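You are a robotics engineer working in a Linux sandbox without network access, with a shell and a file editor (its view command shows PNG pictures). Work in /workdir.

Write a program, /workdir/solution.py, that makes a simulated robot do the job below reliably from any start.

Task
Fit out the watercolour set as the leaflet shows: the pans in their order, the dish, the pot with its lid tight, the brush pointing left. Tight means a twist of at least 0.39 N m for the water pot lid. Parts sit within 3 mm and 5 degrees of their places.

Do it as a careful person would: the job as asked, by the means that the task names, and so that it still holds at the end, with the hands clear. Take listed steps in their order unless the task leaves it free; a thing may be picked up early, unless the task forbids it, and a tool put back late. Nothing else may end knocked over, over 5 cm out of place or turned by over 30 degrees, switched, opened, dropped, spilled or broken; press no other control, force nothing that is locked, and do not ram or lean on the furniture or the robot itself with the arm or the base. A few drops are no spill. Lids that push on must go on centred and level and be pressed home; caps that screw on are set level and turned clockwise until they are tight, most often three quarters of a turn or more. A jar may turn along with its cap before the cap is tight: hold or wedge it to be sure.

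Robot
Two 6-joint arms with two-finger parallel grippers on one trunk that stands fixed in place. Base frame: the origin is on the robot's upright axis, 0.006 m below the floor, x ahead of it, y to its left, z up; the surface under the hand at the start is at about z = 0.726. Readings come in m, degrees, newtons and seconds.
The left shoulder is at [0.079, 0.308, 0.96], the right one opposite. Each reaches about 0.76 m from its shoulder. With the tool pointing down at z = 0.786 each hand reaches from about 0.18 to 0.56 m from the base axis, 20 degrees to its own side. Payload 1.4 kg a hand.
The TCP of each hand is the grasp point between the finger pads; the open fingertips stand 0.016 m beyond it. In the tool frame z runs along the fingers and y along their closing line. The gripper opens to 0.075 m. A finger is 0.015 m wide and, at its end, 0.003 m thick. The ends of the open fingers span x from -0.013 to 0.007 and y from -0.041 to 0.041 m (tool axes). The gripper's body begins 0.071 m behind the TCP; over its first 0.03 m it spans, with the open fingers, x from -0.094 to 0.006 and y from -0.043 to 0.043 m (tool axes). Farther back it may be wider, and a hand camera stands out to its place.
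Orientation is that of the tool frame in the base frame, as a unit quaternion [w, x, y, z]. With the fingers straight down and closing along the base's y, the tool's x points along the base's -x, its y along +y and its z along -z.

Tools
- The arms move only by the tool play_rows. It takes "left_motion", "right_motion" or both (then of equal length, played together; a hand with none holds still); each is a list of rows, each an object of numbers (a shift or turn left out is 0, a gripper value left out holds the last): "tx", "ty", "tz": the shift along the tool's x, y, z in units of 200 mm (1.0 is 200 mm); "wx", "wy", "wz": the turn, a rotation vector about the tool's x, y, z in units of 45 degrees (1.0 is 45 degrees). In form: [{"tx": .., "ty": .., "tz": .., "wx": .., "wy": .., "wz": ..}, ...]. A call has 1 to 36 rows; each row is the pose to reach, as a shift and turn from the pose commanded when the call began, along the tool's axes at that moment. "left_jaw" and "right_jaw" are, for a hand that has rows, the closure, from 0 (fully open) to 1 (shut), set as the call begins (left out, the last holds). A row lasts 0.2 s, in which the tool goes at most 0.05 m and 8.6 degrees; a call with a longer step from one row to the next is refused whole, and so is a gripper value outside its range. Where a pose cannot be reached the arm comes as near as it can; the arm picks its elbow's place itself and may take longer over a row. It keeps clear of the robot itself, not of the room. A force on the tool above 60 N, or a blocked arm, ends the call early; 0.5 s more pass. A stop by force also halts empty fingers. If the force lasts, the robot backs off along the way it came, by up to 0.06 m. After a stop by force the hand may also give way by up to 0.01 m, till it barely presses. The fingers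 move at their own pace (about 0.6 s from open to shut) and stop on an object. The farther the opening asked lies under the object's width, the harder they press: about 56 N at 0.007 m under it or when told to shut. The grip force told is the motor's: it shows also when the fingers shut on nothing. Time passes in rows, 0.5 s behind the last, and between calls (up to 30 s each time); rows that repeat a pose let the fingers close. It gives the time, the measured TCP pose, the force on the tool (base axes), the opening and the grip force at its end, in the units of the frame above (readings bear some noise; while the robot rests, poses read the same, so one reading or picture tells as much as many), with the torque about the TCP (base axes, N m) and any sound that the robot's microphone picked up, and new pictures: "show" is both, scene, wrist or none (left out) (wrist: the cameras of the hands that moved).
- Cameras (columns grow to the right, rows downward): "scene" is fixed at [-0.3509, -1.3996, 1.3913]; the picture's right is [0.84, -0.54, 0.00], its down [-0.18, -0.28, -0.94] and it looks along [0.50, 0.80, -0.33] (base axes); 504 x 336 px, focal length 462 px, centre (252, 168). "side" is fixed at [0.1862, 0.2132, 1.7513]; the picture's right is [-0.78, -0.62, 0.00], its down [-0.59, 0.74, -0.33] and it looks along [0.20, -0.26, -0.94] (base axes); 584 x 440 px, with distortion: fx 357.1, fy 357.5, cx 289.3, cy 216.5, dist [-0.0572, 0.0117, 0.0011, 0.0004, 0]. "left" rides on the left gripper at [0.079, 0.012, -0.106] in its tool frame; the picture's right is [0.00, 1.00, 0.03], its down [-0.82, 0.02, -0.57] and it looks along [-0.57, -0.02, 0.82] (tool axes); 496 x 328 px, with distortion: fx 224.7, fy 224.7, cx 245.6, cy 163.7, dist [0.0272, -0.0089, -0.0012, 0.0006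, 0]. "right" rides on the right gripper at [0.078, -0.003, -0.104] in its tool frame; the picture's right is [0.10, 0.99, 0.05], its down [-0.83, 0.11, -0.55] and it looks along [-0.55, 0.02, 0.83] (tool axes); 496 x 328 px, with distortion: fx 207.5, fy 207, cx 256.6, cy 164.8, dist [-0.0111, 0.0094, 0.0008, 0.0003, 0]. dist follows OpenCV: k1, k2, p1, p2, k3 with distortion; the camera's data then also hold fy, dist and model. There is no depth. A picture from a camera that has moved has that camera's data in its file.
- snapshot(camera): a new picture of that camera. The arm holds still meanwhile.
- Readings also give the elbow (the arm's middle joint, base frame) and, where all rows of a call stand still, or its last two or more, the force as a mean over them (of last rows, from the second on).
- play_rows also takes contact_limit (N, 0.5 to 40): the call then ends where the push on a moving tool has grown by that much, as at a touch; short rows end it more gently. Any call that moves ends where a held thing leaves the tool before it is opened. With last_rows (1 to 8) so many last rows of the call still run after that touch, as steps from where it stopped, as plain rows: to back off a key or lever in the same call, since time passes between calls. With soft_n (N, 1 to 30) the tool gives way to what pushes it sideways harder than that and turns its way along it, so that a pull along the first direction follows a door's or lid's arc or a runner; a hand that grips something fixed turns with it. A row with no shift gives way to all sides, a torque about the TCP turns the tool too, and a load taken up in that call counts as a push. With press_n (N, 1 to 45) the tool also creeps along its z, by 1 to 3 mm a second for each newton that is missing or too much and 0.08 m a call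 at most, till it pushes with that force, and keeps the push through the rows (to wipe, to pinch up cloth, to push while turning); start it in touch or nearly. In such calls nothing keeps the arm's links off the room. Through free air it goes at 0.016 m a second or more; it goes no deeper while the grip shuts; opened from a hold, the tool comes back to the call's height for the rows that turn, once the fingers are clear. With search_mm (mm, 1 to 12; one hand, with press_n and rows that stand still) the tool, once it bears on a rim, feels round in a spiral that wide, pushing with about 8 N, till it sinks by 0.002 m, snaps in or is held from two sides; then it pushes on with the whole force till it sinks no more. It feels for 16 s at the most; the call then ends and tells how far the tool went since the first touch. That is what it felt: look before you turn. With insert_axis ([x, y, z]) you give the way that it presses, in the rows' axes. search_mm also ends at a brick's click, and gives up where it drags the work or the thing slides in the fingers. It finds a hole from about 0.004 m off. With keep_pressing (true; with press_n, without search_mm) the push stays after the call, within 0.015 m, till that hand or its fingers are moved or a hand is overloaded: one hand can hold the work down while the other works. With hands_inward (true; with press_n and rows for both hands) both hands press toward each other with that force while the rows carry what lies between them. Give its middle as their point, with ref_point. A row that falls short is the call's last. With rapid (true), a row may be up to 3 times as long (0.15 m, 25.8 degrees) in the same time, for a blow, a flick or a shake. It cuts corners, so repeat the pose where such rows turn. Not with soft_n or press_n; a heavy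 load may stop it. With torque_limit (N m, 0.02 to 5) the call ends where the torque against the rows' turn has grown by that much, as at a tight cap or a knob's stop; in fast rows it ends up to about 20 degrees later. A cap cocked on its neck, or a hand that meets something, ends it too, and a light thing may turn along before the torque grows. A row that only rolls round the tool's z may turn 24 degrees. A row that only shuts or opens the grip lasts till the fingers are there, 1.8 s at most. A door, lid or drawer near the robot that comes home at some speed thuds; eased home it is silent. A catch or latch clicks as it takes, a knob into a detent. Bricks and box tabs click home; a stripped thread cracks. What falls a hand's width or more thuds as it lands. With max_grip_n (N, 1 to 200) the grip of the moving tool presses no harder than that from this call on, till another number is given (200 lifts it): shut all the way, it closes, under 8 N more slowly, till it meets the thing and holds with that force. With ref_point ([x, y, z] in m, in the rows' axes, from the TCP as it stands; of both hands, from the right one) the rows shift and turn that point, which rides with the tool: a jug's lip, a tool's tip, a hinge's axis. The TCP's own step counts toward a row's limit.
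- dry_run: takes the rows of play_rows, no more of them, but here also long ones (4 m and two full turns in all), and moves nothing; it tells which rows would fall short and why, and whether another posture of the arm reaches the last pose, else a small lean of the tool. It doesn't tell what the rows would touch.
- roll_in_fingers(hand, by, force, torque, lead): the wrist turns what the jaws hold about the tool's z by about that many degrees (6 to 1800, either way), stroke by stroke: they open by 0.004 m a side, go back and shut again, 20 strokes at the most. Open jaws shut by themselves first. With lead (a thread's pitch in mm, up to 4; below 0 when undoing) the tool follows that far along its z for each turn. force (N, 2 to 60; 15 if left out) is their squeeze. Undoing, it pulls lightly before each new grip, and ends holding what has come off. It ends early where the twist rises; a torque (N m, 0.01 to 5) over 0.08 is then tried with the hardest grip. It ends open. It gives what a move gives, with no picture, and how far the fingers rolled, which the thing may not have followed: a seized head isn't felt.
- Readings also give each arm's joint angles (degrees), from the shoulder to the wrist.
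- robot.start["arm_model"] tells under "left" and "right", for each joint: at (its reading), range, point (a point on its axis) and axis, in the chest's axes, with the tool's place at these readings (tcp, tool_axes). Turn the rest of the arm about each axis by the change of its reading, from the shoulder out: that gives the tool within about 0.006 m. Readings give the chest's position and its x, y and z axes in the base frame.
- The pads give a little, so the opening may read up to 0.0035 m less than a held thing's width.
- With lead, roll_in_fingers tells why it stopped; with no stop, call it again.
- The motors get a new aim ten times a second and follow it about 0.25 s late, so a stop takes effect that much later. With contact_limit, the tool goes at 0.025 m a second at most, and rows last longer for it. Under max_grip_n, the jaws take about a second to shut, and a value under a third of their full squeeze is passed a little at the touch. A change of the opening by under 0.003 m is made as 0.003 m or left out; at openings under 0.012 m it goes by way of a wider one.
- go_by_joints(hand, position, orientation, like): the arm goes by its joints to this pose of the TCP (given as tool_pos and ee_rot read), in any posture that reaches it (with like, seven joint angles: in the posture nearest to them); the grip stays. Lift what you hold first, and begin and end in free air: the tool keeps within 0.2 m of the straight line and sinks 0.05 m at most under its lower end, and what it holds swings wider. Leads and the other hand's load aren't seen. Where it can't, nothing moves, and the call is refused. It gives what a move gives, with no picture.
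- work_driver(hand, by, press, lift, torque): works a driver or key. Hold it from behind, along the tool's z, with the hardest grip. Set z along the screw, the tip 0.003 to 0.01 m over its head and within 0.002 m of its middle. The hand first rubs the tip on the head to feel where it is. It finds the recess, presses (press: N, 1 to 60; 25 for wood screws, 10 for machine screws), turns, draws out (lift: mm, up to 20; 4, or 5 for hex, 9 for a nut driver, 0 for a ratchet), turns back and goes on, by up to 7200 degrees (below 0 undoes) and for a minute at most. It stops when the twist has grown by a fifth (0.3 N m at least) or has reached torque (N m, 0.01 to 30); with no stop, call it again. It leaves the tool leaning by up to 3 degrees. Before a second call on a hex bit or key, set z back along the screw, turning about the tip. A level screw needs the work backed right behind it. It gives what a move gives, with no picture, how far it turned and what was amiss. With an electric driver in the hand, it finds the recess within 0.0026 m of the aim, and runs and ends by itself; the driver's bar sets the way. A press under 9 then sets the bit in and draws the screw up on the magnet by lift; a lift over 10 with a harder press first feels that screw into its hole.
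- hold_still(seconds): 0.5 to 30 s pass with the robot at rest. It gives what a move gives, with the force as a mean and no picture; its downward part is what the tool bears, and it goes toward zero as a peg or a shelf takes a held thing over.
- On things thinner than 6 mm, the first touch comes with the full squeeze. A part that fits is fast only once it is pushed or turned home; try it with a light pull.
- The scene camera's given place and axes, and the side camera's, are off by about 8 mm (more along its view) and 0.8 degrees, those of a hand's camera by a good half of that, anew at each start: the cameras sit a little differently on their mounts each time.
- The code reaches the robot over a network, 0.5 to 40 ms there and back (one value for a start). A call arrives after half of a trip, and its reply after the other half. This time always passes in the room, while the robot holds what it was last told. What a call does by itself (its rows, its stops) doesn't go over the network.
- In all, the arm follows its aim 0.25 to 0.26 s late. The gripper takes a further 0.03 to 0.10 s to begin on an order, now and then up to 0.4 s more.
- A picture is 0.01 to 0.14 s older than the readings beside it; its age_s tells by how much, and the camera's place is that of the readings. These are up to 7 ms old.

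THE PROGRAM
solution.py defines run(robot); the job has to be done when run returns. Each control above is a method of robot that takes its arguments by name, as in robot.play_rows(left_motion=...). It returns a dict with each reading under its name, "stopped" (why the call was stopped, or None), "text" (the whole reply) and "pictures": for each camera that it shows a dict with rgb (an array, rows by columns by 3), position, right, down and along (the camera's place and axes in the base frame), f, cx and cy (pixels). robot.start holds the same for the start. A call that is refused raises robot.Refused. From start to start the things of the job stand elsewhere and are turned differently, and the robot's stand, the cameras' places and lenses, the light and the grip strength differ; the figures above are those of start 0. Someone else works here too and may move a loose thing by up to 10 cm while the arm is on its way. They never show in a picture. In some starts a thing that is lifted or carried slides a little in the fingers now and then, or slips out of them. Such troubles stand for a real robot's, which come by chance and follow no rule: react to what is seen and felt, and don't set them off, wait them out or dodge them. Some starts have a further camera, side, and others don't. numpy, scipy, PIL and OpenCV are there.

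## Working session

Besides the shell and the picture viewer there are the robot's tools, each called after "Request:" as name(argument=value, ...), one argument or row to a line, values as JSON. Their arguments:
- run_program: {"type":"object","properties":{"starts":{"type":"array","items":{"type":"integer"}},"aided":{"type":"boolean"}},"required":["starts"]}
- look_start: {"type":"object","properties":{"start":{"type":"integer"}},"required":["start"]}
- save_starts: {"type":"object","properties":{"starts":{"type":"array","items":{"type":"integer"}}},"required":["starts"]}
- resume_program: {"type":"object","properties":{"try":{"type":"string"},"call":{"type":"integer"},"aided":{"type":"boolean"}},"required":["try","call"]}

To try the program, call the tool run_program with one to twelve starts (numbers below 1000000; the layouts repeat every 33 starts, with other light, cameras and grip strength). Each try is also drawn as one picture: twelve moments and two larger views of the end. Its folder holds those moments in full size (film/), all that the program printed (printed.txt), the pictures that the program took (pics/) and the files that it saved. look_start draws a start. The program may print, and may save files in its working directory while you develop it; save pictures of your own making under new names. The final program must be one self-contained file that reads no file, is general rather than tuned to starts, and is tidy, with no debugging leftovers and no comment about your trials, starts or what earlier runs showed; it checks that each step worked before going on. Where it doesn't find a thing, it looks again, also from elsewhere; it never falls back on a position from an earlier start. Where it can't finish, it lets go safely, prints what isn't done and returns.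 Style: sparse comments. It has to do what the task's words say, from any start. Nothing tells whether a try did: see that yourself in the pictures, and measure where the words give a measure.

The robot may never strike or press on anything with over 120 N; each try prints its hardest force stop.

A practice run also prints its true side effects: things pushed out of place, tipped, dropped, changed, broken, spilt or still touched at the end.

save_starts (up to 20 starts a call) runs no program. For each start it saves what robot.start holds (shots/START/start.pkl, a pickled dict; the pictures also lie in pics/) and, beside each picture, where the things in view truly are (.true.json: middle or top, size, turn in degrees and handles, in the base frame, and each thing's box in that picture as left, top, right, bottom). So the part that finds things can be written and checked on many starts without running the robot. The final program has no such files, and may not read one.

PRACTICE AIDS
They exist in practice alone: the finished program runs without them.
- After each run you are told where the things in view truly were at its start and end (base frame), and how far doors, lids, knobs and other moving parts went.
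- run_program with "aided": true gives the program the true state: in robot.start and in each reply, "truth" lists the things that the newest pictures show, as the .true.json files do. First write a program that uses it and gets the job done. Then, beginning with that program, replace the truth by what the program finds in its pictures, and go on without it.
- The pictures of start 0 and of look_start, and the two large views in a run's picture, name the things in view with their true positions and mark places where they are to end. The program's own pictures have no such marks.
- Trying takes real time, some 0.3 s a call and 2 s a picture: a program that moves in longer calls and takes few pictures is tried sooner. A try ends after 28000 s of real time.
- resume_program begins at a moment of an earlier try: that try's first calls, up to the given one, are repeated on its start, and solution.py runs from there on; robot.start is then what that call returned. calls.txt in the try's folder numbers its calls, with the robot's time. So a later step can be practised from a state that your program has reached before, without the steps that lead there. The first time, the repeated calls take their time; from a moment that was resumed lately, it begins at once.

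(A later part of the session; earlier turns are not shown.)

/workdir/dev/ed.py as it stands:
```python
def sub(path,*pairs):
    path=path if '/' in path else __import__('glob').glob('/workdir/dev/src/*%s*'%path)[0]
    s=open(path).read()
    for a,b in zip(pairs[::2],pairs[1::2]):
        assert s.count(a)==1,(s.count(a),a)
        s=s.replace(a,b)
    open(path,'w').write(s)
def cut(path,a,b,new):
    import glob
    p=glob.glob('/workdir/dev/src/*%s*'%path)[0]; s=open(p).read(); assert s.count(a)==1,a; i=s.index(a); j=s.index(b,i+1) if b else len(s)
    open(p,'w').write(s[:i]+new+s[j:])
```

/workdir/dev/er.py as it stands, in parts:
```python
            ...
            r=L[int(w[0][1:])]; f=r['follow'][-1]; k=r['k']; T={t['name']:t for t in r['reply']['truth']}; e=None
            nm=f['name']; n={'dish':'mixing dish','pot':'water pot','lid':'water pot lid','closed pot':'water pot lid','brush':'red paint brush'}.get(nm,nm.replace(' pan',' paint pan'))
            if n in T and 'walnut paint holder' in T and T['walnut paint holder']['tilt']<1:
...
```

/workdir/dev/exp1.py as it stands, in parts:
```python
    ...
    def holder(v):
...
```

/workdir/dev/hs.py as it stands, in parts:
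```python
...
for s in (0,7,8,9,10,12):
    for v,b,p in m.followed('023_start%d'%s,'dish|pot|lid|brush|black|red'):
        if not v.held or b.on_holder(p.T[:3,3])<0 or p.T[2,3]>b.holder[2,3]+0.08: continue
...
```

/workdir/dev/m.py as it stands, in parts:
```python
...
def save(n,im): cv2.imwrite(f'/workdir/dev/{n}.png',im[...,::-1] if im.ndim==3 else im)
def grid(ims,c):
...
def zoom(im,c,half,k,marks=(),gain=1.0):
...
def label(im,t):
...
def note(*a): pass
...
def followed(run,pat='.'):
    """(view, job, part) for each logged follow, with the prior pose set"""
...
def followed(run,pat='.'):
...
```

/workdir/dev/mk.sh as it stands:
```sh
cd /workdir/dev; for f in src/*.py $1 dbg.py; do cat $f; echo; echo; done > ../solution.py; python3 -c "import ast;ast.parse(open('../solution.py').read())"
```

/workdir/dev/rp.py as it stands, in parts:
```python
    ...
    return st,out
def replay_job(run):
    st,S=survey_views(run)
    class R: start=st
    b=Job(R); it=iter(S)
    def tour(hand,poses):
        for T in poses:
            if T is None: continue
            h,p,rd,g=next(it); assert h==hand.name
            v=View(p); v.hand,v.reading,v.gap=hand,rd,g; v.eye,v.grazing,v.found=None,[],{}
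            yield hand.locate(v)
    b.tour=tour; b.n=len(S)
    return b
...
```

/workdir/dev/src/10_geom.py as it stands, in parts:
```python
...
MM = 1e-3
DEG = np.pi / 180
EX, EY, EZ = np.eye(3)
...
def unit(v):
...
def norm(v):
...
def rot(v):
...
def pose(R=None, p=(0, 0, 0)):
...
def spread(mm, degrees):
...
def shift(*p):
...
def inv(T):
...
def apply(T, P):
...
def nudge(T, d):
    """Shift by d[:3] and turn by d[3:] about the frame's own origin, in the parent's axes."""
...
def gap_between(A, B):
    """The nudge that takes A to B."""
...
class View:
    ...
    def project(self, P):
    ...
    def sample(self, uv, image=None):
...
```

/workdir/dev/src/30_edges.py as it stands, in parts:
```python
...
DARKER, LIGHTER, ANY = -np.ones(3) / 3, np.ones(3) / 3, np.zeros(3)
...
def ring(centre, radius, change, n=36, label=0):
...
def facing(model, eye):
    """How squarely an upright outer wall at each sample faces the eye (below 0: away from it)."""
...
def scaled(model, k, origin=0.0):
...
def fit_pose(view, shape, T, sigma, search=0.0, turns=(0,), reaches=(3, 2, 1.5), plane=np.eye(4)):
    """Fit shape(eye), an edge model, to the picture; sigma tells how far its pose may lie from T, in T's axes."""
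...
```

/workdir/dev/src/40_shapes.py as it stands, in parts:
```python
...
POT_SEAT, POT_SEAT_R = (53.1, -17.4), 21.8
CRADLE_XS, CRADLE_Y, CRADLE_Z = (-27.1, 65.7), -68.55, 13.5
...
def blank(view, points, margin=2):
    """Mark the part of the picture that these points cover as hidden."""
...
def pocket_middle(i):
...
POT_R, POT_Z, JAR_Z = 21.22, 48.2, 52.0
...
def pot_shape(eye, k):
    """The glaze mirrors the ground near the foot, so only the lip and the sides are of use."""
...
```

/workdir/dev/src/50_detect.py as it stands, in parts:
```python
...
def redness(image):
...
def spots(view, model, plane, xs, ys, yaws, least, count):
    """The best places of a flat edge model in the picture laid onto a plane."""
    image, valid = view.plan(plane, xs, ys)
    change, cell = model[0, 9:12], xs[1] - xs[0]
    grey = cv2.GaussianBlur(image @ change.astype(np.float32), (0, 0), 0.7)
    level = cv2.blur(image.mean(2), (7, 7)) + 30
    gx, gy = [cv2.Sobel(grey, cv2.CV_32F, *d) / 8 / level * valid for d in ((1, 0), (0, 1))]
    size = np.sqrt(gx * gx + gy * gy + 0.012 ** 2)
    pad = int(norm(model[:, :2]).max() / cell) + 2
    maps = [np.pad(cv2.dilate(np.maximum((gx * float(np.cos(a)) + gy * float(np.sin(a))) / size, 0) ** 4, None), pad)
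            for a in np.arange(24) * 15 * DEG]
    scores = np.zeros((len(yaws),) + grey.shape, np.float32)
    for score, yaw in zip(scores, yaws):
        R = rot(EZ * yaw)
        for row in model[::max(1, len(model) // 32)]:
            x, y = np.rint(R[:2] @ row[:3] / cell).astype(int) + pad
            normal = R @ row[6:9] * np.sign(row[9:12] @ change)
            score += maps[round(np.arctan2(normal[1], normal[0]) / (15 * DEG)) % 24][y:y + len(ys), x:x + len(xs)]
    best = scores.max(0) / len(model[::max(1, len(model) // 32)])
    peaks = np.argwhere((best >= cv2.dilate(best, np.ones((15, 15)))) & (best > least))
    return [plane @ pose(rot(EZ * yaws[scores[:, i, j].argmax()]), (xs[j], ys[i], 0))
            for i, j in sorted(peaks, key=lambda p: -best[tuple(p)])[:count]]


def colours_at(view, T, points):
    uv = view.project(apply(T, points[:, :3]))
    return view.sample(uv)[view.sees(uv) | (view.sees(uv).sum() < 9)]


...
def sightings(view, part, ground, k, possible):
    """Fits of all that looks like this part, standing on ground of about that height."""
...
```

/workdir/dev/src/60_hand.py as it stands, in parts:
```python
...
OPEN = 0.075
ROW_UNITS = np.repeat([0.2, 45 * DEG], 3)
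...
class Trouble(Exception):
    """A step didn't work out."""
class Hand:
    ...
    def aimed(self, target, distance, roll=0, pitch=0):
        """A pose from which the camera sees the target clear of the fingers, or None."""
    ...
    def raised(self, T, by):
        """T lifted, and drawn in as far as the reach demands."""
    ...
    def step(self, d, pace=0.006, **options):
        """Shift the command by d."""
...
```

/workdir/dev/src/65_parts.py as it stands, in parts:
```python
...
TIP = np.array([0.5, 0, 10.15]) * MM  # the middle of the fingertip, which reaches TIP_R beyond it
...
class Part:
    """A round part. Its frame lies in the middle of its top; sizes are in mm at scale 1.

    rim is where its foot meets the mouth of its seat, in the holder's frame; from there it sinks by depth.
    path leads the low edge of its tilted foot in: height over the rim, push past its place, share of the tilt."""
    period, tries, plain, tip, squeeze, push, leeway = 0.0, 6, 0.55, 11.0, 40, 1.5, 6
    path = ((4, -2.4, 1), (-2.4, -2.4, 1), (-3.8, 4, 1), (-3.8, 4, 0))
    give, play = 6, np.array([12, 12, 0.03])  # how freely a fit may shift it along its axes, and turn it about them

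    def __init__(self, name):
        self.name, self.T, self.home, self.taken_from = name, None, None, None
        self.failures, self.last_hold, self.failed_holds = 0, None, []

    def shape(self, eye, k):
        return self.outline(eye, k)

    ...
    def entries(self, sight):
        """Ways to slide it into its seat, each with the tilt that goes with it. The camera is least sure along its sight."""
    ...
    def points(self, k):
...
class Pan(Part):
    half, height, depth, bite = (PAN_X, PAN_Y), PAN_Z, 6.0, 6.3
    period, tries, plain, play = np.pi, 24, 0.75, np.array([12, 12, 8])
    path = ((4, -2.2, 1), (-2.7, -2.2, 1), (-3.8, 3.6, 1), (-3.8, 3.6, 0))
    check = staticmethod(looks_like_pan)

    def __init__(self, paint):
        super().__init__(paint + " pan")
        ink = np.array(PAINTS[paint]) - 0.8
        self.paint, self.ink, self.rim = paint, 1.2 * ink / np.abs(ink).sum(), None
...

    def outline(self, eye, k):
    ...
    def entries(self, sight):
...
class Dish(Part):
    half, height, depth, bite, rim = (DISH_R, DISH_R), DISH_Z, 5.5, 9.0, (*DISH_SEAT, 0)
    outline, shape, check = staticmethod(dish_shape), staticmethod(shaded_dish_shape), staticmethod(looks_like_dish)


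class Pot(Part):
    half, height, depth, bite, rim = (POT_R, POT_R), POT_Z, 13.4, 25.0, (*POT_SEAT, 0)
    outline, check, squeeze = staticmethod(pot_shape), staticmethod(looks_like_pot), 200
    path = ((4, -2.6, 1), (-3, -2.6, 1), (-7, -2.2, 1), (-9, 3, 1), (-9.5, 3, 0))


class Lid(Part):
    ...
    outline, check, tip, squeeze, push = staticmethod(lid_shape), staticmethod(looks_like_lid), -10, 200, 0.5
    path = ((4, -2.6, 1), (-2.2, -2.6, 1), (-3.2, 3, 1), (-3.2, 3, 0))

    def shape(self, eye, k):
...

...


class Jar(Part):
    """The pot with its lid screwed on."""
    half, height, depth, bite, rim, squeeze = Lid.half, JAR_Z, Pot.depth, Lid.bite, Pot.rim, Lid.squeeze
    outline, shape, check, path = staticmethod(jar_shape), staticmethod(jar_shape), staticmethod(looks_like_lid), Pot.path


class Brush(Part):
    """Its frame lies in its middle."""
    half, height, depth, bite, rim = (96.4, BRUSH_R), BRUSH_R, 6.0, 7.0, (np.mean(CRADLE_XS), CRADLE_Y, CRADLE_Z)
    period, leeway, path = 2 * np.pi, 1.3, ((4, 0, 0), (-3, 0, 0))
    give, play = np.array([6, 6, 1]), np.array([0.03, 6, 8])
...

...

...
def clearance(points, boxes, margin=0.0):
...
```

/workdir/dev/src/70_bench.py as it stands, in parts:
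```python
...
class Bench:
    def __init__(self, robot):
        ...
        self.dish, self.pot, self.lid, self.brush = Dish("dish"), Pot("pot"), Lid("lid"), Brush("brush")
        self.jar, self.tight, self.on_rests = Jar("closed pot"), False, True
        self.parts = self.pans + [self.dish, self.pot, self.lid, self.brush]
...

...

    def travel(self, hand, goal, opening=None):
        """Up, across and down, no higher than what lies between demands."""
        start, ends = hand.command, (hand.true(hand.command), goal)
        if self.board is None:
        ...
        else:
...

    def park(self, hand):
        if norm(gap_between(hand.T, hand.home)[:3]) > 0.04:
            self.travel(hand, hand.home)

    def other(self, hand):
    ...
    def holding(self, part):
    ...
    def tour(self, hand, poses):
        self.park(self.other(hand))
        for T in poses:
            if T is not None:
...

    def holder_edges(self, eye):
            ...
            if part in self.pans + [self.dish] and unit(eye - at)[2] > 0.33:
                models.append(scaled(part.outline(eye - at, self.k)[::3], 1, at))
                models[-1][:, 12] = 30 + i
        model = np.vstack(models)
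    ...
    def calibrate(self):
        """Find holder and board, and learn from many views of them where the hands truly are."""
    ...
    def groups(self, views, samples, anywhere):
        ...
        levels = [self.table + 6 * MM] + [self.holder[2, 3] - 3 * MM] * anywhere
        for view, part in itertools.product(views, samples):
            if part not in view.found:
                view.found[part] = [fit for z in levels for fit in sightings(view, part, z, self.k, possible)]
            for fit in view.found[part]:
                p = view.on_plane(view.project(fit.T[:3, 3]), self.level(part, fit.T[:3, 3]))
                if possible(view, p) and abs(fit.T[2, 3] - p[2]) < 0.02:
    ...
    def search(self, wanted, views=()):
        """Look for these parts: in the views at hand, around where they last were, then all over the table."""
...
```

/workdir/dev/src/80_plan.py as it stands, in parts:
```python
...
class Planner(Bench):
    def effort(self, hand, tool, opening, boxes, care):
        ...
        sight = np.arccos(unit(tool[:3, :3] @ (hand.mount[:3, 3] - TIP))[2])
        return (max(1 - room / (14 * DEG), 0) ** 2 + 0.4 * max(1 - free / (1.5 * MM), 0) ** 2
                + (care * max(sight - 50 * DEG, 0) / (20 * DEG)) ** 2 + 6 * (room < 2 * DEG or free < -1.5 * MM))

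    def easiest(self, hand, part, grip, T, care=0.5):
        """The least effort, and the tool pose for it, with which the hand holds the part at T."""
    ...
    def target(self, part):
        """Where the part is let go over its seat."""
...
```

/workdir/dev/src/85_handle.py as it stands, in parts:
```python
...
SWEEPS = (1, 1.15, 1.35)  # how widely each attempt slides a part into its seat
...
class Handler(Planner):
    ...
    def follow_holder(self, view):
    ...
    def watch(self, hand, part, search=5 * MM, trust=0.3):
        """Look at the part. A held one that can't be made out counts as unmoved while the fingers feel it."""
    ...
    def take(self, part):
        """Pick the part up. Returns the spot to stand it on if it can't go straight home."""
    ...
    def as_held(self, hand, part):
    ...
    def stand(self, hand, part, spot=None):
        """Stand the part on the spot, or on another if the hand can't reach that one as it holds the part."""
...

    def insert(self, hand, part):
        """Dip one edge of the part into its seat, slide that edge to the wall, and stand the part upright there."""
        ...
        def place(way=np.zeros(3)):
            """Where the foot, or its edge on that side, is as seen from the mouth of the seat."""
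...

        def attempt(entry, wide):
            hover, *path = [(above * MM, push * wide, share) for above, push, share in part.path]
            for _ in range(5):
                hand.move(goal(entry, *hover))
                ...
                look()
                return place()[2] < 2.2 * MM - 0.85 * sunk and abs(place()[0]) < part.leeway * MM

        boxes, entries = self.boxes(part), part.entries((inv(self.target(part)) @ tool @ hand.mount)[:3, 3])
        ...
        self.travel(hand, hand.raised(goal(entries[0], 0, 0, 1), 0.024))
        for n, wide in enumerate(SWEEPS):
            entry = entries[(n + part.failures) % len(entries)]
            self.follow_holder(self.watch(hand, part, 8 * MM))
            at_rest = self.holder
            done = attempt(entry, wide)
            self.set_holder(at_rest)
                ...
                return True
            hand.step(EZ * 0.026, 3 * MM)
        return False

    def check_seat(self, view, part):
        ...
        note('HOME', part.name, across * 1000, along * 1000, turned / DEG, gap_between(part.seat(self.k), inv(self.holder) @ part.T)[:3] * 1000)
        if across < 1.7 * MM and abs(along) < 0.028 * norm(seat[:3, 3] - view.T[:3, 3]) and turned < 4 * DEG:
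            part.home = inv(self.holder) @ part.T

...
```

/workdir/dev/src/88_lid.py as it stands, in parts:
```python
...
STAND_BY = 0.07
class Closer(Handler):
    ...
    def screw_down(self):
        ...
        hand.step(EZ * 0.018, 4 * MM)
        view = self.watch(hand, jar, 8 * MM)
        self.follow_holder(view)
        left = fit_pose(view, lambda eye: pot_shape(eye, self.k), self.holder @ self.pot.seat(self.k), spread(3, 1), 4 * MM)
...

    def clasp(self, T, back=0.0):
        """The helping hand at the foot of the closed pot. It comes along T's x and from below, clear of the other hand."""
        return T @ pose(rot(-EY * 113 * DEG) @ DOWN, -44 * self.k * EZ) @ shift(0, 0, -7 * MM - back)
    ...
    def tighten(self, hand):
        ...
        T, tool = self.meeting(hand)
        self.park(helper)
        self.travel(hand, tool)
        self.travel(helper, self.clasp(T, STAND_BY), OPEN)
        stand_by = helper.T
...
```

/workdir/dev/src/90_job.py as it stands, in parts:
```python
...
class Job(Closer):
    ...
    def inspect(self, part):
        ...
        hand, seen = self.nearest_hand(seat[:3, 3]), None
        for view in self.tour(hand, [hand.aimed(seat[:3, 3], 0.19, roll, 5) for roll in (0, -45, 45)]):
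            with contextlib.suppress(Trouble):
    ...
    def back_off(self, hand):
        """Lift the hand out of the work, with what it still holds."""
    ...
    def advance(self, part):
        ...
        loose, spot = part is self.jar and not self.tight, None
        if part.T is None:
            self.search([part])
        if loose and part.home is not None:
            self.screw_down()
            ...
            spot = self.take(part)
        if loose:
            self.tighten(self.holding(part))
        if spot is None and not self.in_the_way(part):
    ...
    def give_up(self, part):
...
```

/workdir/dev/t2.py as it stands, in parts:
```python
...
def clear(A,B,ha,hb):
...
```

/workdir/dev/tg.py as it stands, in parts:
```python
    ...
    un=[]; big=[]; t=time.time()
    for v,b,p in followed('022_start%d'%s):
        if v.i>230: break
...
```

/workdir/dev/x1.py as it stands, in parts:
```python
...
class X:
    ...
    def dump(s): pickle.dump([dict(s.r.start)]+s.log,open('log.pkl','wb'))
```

View /workdir/dev/a.png

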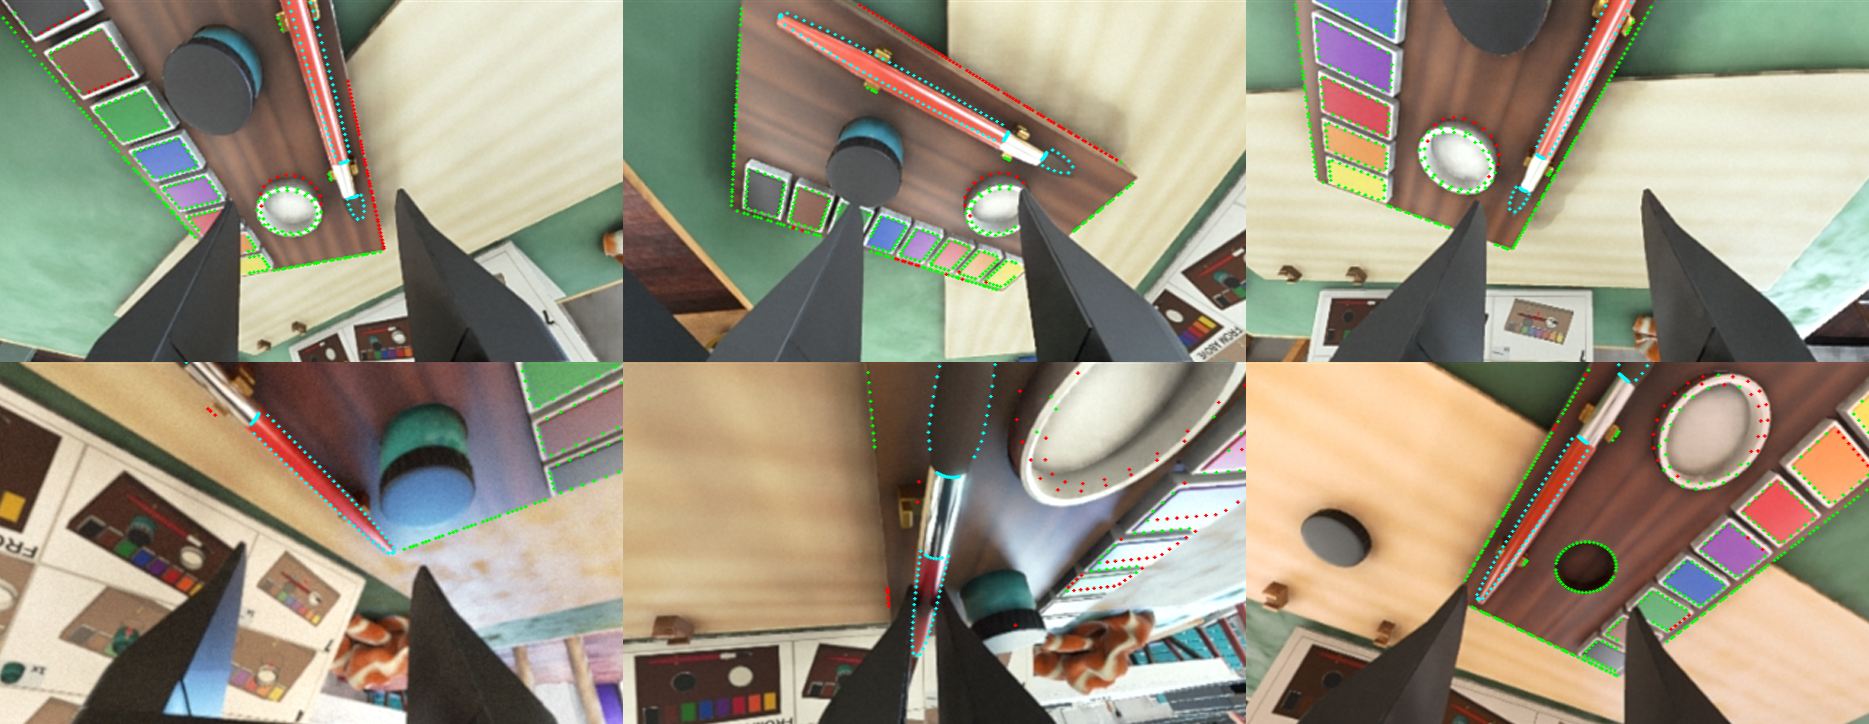

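```bash
cd /workdir/dev && python3 - <<'E'
from ed import *
sub('70_','''                models.append(scaled(part.outline(eye - at, self.k)[::3], 1, at))
''','''                top = part.outline(eye - at, self.k)
                models.append(scaled(top[top[:, 2] > -2 * MM][::2 if part is self.dish else 3], 1, at))
''')
E
cat > t.py <<'E'
from m import *
o=[]
for run in ['023_start%d'%s for s in (0,5,7,8,9,10,11,12)]+['022_start%d'%s for s in (1,2,3,4,6)]:
    line_=run+' '
    for v,b,p in followed(run,'lid|closed'):
        if not v.held: continue
        d=apply(inv(b.holder@b.lid.seat(b.k,0)),v.oldT[:3,3])
        if norm(d[:2])>0.02 or d[2]<0.013: continue
        T={t['name']:t for t in v.r['reply'].get('truth',[])}
        if 'water pot' not in T or 'water pot lid' not in T: continue
        hangs=norm(np.subtract(T['water pot']['centre'],T['water pot lid']['centre']))<0.027
        k=b.k; blank(v,apply(v.oldT,b.lid.points(k)))
        left=fit_pose(v,lambda e:pot_shape(e,k),b.holder@b.pot.seat(k),spread(3,1),4*MM)
        seat=fit_pose(v,lambda e:scaled(ring((0,0,0),POT_SEAT_R,DARKER,48),k),b.holder@shift(np.r_[POT_SEAT,0]*k),spread(2,1),4*MM)
        toward=unit((v.T[:3,3]-seat.T[:3,3])*[1,1,0]); S=b.holder@shift(np.r_[POT_SEAT,0]*k)
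        P=S[:3,3]+toward*POT_R*k+np.outer(np.arange(3,12,2),EZ)*MM
        c=v.sample(v.project(P))
        line_+='%s%d:%.2f,%.2f '%('SH'[int(hangs)],d[2]*1000,left.support,np.median(redness(c)))
        if len(o)<10 and v.i%5==0 and p.name=='lid': o.append(label(zoom(v.rgb,v.project(P[-1])+[0,35],(80,80),2,[(v.project(P),(255,255,0))]),'%s %d %s'%(run[-2:],v.i,hangs)))
    print(line_)
save('a',grid(o,5))
E
python3 t.py
```

```text
023_start0 S25:0.86,-0.55 S17:0.85,-0.65 H20:0.24,0.31 H31:0.30,0.20 
023_start5 S23:0.84,-0.86 H21:0.40,0.29 H32:0.64,0.25 
023_start7 S23:0.94,-0.38 H24:0.41,0.16 H34:0.27,0.22 
023_start8 S22:1.00,0.21 H18:0.47,0.41 H31:0.46,0.18 
023_start9 S29:0.95,-0.56 S20:0.85,-0.37 S20:0.82,-0.52 S27:1.00,-0.39 S19:0.93,-0.52 H21:0.21,0.40 H30:0.17,0.29 
023_start10 S31:0.93,-0.94 S21:0.73,-0.36 H17:0.16,0.24 H28:0.17,0.28 
023_start11 S22:0.68,-0.62 H18:0.33,0.12 H19:0.11,0.35 H31:0.11,0.36 H21:0.16,0.31 H16:0.22,-0.54 H28:0.16,0.30 H19:0.29,0.30 
023_start12 S23:0.94,-0.59 H18:0.60,0.18 H32:0.43,0.18 
022_start1 S24:0.98,-0.10 H22:0.27,0.17 H30:0.27,0.16 
022_start2 S26:0.96,-0.48 H21:0.48,0.31 H32:0.30,0.12 
022_start3 S24:0.93,-0.08 H18:0.25,0.28 H32:0.31,0.11 
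022_start4 S24:1.00,-0.45 H17:0.64,-0.13 H31:0.29,0.18 
022_start6 S25:0.80,-0.76 H18:0.34,0.08 H32:0.28,0.03 
```

View /workdir/dev/a.png

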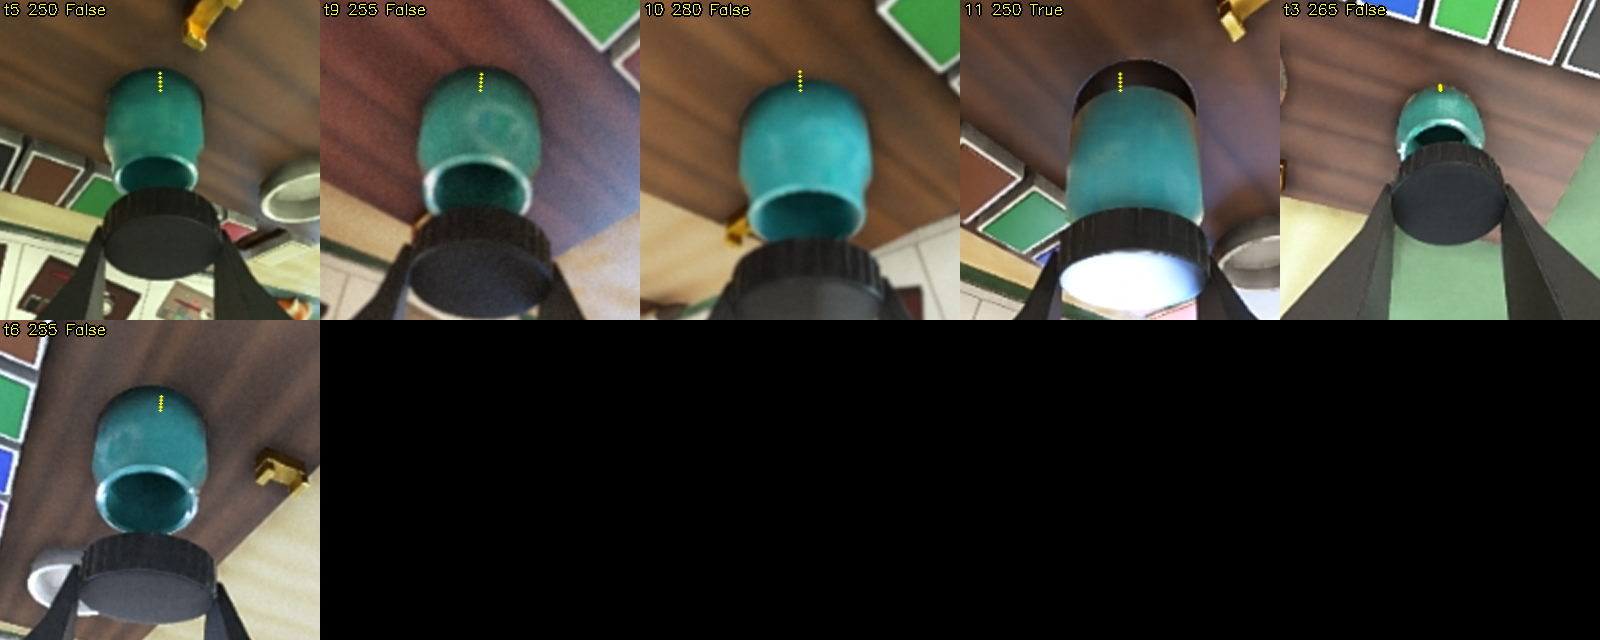

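```bash
cd /workdir/dev && python3 - <<'E'
from ed import *
# paths
sub('65_','''    path leads the low edge of its tilted foot in: height over the rim, push past its place, share of the tilt."""''',
'''    Each of paths leads the low edge of its tilted foot in: height over the rim, push past its place, share of the tilt."""''',
'''    path = ((4, -2.4, 1), (-2.4, -2.4, 1), (-3.8, 4, 1), (-3.8, 4, 0))
''','',
'''    path = ((4, -2.2, 1), (-2.7, -2.2, 1), (-3.8, 3.6, 1), (-3.8, 3.6, 0))
''','''    paths = [((4, -2.2, 1), (-2.9, -2.2, 1), (-4.2, 3, 1), (-5.5, 5.5, 0.5), (-6.5, 8, 0.45), (-6, 6, 0))] * 2
    paths.append(((4, -2.2, 0.6), (-4.5, -2.2, 0.6), (-5.5, 4, 0.6), (-6.5, 7, 0.5), (-6, 5, 0)))
''',
'''staticmethod(shaded_dish_shape), staticmethod(looks_like_dish)
''','''staticmethod(shaded_dish_shape), staticmethod(looks_like_dish)
    paths = [((4, -2.6, 0.6), (-4.5, -2.6, 0.6), (-5.5, 4, 0.55), (-6.3, 8.5, 0.3), (-6, 6.5, 0))] * 2
    paths.append(((4, -2.4, 1), (-2.6, -2.4, 1), (-4.2, 3.5, 1), (-5.5, 5.5, 0.4), (-6.3, 7, 0.3), (-6, 5.5, 0)))
''',
'path = ((4, -2.6, 1), (-3, -2.6, 1), (-7, -2.2, 1), (-9, 3, 1), (-9.5, 3, 0))','paths = [((4, -2.6, 1), (-3, -2.6, 1), (-7, -2.2, 1), (-9, 3, 1), (-9.5, 3, 0))] * 3',
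'path = ((4, -2.6, 1), (-2.2, -2.6, 1), (-3.2, 3, 1), (-3.2, 3, 0))','paths = [((4, -3, 1), (-2.9, -3, 1), (-4, 2.8, 1), (-4.3, 2.5, 0))] * 3',
'outline, shape, check, path = staticmethod(jar_shape), staticmethod(jar_shape), staticmethod(looks_like_lid), Pot.path','outline, check, paths = staticmethod(jar_shape), staticmethod(looks_like_lid), Pot.paths',
'period, leeway, path = 2 * np.pi, 1.3, ((4, 0, 0), (-3, 0, 0))','period, leeway, paths = 2 * np.pi, 1.3, [((4, 0, 0), (-3, 0, 0))] * 3',
'(np.mean(CRADLE_XS), CRADLE_Y, CRADLE_Z)','(19.8, CRADLE_Y, CRADLE_Z)')
sub('70_','''self.jar, self.tight, self.on_rests = Jar("closed pot"), False, True''','''self.jar, self.snug, self.tight, self.on_rests = Jar("closed pot"), False, False, True''',
'''    def travel(self, hand, goal, opening=None):
        """Up, across and down, no higher than what lies between demands."""
''','''    def travel(self, hand, goal, opening=None, alone=True):
        """Up, across and down, no higher than what lies between demands."""
        if alone:
            self.park(self.other(hand))
''','self.travel(hand, hand.home)','self.travel(hand, hand.home, alone=False)',
'''        self.park(self.other(hand))
        for T in poses:''','''        for T in poses:''',
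'''        for view, part in itertools.product(views, samples):
            if part not in view.found:
                view.found[part] = [fit for z in levels for fit in sightings(view, part, z, self.k, possible)]
            for fit in view.found[part]:
''','''        for n, (view, part) in enumerate(itertools.product(views, samples)):
            if part not in view.found:
                view.found[part] = [fit for z in levels for fit in sightings(view, part, z, self.k, possible)]
                if n % 20 == 19:
                    view.hand.robot.hold_still(seconds=0.5)
            for fit in view.found[part]:
''')
sub('80_','''        return (max(1 - room''','''        hidden = clearance(apply(tool, np.linspace(hand.mount[:3, 3], TIP, 12)[:-3]), boxes) < 5 * MM
        cramped = room < (2 + 3 * care) * DEG or free < -1.5 * MM
        return (max(1 - room''','6 * (room < 2 * DEG or free < -1.5 * MM))','3 * hidden + 6 * cramped)')
sub('85_','''            self.park(self.other(hand))
''','',
'''        def attempt(entry, wide):
            hover, *path = [(above * MM, push * wide, share) for above, push, share in part.path]
''','''        def attempt(entry, hover, *path):
''',
'''                return place()[2] < 2.2 * MM - 0.85 * sunk and abs(place()[0]) < part.leeway * MM
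''','''                # Only a part that is in its seat stays in the same place whichever way it is pushed.
                caught = any(norm(place() - end) < 0.8 * MM and entry[0] @ way < -0.5 for way, end in ends)
                ends.append((entry[0], place()))
                return place()[2] < (-0.7 * MM if caught else 2.2 * MM - 0.8 * sunk) and abs(place()[0]) < part.leeway * MM
''',
'''        for n, wide in enumerate(SWEEPS):
            entry = entries[(n + part.failures) % len(entries)]
            self.follow_holder(self.watch(hand, part, 8 * MM))
''','''        ends = []
        for n, (wide, path) in enumerate(zip(SWEEPS, part.paths)):
            entry = entries[(n + part.failures) % len(entries)]
            self.look_down(hand, part)
''','done = attempt(entry, wide)','done = attempt(entry, *[(above * MM, push * wide, share) for above, push, share in path])',
'''            hand.step(EZ * 0.026, 3 * MM)
        return False
''','''            hand.step(EZ * (0.026 - min(place()[2], 0)), 3 * MM)
        self.look_down(hand, part)
        return False
''',
'''    def insert(self, hand, part):''','''    def look_down(self, hand, part):
        """See the held part and the holder below it. Under the lid, see whether the pot stands or has come along."""
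        view = self.watch(hand, part, 8 * MM)
        self.follow_holder(view)
        if part not in (self.lid, self.jar):
            return

        def wall(T, depth):
            toward = unit(apply(inv(T), view.T[:3, 3]) * [1, 1, 0])
            return np.median(redness(colours_at(view, T, (toward * POT_R - np.outer(depth + np.arange(8), EZ)) * self.k)))

        seat = self.holder @ self.pot.seat(self.k)
        blank(view, apply(part.T, self.lid.points(self.k)))
        fit = fit_pose(view, lambda eye: pot_shape(eye, self.k), seat, spread(3, 1), 4 * MM)
        stands = fit.support - 0.4 * wall(seat, 24) > 0.77
        note('stands', part.name, fit.support, wall(seat, 24), wall(part.T, 30))
        if part is self.jar and stands:
            self.parts[9:10], self.snug, self.tight = [self.pot, self.lid], False, False
            self.pot.T, self.pot.home, self.lid.T, self.lid.home = seat, self.pot.seat(self.k), part.T, None
            hand.carried[self.lid] = hand.carried.pop(part)
            raise Trouble("the lid hasn't caught the thread")
        if part is self.lid and not stands:
            self.pot.home = None
            if wall(part.T, 30) < 0.05:
                self.parts[9:11], self.jar.T, self.jar.home = [self.jar], part.T, None
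                hand.carried[self.jar] = hand.carried.pop(part)
            raise Trouble("the pot has left its seat")

    def insert(self, hand, part):''',
'''        if across < 1.7 * MM and abs(along) < 0.028 * norm(seat[:3, 3] - view.T[:3, 3]) and turned < 4 * DEG:
''','''        if part is self.brush:
            across, turned = max(across / 2.5, abs(apply(inv(seat), part.T[:3, 3])[0])), 2 * turned
        if across < 1.7 * MM and abs(along) < 0.028 * norm(seat[:3, 3] - view.T[:3, 3]) and turned < 4 * DEG:
''')
cut('88_','''        view = self.watch(hand, jar, 8 * MM)
        self.follow_holder(view)''','''
    def clasp(''','''        self.snug = True
        self.look_down(hand, jar)
''')
sub('88_','''        self.park(self.other(hand))
''','','''        self.park(helper)
        self.travel(hand, tool)
        self.travel(helper, self.clasp(T, STAND_BY), OPEN)''','''        self.travel(hand, tool)
        self.travel(helper, self.clasp(T, STAND_BY), OPEN, alone=False)''')
sub('90_','''        if part.T is None:
            self.search([part])
        if loose and''','''        for other in self.parts:
            if other is not part and self.holding(other):
                self.stand(self.holding(other), other)
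        if part.T is None:
            self.search([part])
        if loose and''','''        if loose:
            self.tighten''','''        if loose and self.snug:
            self.tighten''','[hand.aimed(seat[:3, 3], 0.19, roll, 5) for roll','[hand.aimed(seat[:3, 3], 0.17 + 0.7 * part.half[0] * MM, roll, 5) for roll')
E
python3 rp.py 023_start6 2>&1 | grep -v "^assign [a-z]" | tail; sed -i 's/    class R: start=st\n    b=Job(R); it/XX/' rp.py
```

```text
  File "/workdir/dev/rp.py", line 37, in <module>
    print([p.name for p in b.assign(V,b.parts)]); mem('assign')
                           ~~~~~~~~^^^^^^^^^^^
  File "/workdir/dev/src/70_bench.py", line 232, in assign
    groups = [g for g in self.groups(views, kin[:1] + kin[3:5], anywhere) if g[0] > 0.8]
                         ~~~~~~~~~~~^^^^^^^^^^^^^^^^^^^^^^^^^^^^^^^^^^^^^
  File "/workdir/dev/src/70_bench.py", line 205, in groups
    view.hand.robot.hold_still(seconds=0.5)
    ^^^^^^^^^^^^^^^^^^^^^^^^^^
AttributeError: type object 'R' has no attribute 'hold_still'
```

```bash
cd /workdir/dev && sed -i 's/view.hand.robot.hold_still(seconds=0.5)/view.hand.play([view.hand.command])/' src/70_bench.py && sed -i 's/^def replay_job(run):/Hand.play=lambda *a: None\ndef replay_job(run):/' rp.py && python3 rp.py 023_start6 2>&1 | grep -v "^assign [a-z]" | tail
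cat > exp12.py <<'E'
import pickle
def run(robot):
    job = Job(robot); rng = np.random.default_rng(int(robot.start['left_tool_pos'][0] * 1e4))
    job.calibrate(); out = []
    for hand in job.hands: job.park(hand)
    for n in range(40):
        hand = job.hands[n % 2]
        y = hand.side * rng.uniform(-0.2, 0.5); p = np.array([0.2, y, job.table + rng.uniform(0.015, 0.13)])
        T = hand.facing(p, rng.uniform(-30, 25) * DEG, rng.uniform(-100, 100) * DEG)
        T = nudge(T, np.r_[0, 0, 0, rng.normal(0, 10, 2) * DEG, 0])
        reads = [shift(x - 0.2, 0, 0) @ T for x in np.arange(0.32, 0.145, -0.005)]
        rows = [dict(zip(("tx", "ty", "tz", "wx", "wy", "wz"), np.round(gap_between(np.eye(4), inv(hand.command) @ r) / ROW_UNITS, 3).tolist())) for r in reads]
        try: txt = robot._r.dry_run(**{hand.name + '_motion': rows})
        except robot.Refused as e: txt = str(e)
        out.append((hand.name, reads, txt))
    pickle.dump(out, open('dry.pkl', 'wb'))
    names = {'dish': 'mixing dish', 'pot': 'water pot', 'lid': 'water pot lid', 'brush': 'red paint brush'}
    def true_of(part): return {t['name']: t for t in robot.truth}.get(names.get(part.name) or part.paint + ' paint pan')
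    for i, pan in enumerate(job.pans): pan.rim = pocket_middle(i)
    known = {t['name']: t for t in robot.start['truth']}
    for part in job.parts:
        t = known.get(names.get(part.name) or part.paint + ' paint pan')
        if t: part.T = pose(rot(EZ * t['yaw'] * DEG), np.array(t['centre']) + EZ * t['size'][2] / 2 * (part is not job.brush))
    for part in job.parts[::-1]:
        if part.T is None or part in job.pans[4:]: continue
        for rep in range(2):
            try:
                job.take(part); hand = job.holding(part)
                cost, tool = job.easiest(hand, part, job.as_held(hand, part), job.target(part), 1)
                play, rows = hand.play, []
                hand.play = lambda r, o=None: rows.extend(r)
                try: job.travel(hand, hand.raised(tool if cost < 20 else hand.facing(np.r_[0.35, 0.1 * hand.side, job.table + 0.05]), 0.03))
                finally: del hand.play
                j = int(rng.uniform(0.1, 0.75) * len(rows)) + 1
                hand.play(rows[:j]); z = (hand.T @ hand.carried[part])[2, 3] - part.height * job.k - job.table
                hand.carried.clear(); p = hand.T[:3, 3]
                hand.play(rows[j:j + 4] + rows[j:j + 4][-1:] * 3, hand.gap + 0.012)
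                hand.step(EZ * 0.04, 0.02)
                list(job.tour(hand, [hand.aimed(np.r_[p[:2], job.table], 0.28)]))
                t = true_of(part); note('DROP', part.name, z * 1000, t and (t['centre'], t['tilt']))
                if not t: part.T = None; break
                part.T = pose(rot(EZ * t['yaw'] * DEG), np.array(t['centre']) + EZ * part.height * job.k / 2 * (part is not job.brush))
                if t['tilt'] > 8 and part is not job.brush:
                    list(job.tour(hand, [hand.aimed(np.array(t['centre']), *a) for a in ((0.24, -30), (0.24, 30), (0.17, 0), (0.17, 60, 20))]))
                    break
            except Trouble as e:
                note('TROUBLE', e)
                for hand in job.hands:
                    with contextlib.suppress(Trouble): job.back_off(hand); job.give_up(part)
                break
E
sh mk.sh exp12.py
```

```text
40
cal 10 156
0.0010325610735540487 [ 0.496 -0.056  0.76 ] [ 0.565 -0.078  0.739] 11.375911735965165
leaflet 13 [0 1 2 3 4 5 6 7]
leaf 13 156
[]
assign 66 264
```

```bash
cd /workdir/dev && python3 - <<'E'
from ed import *
cut('50_','    scores = np.zeros((len(yaws),)','\n\ndef colours_at','''    rows = model[::max(1, len(model) // 32)]
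    best, best_yaw = np.zeros((2,) + grey.shape, np.float32)
    for yaw in yaws:
        R, score = rot(EZ * yaw), np.zeros_like(best)
        for row in rows:
            x, y = np.rint(R[:2] @ row[:3] / cell).astype(int) + pad
            normal = R @ row[6:9] * np.sign(row[9:12] @ change)
            score += maps[round(np.arctan2(normal[1], normal[0]) / (15 * DEG)) % 24][y:y + len(ys), x:x + len(xs)]
        best_yaw[score > best] = yaw
        best = np.maximum(best, score)
    peaks = np.argwhere((best >= cv2.dilate(best, np.ones((15, 15)))) & (best > least * len(rows)))
    return [plane @ pose(rot(EZ * best_yaw[i, j]), (xs[j], ys[i], 0))
            for i, j in sorted(peaks, key=lambda p: -best[tuple(p)])[:count]]
''')
E
python3 rp.py 023_start6 2>&1 | grep -v "^assign [a-z]" | tail -3; sh mk.sh exp12.py
```

```text
leaf 13 156
[]
assign 65 178
```

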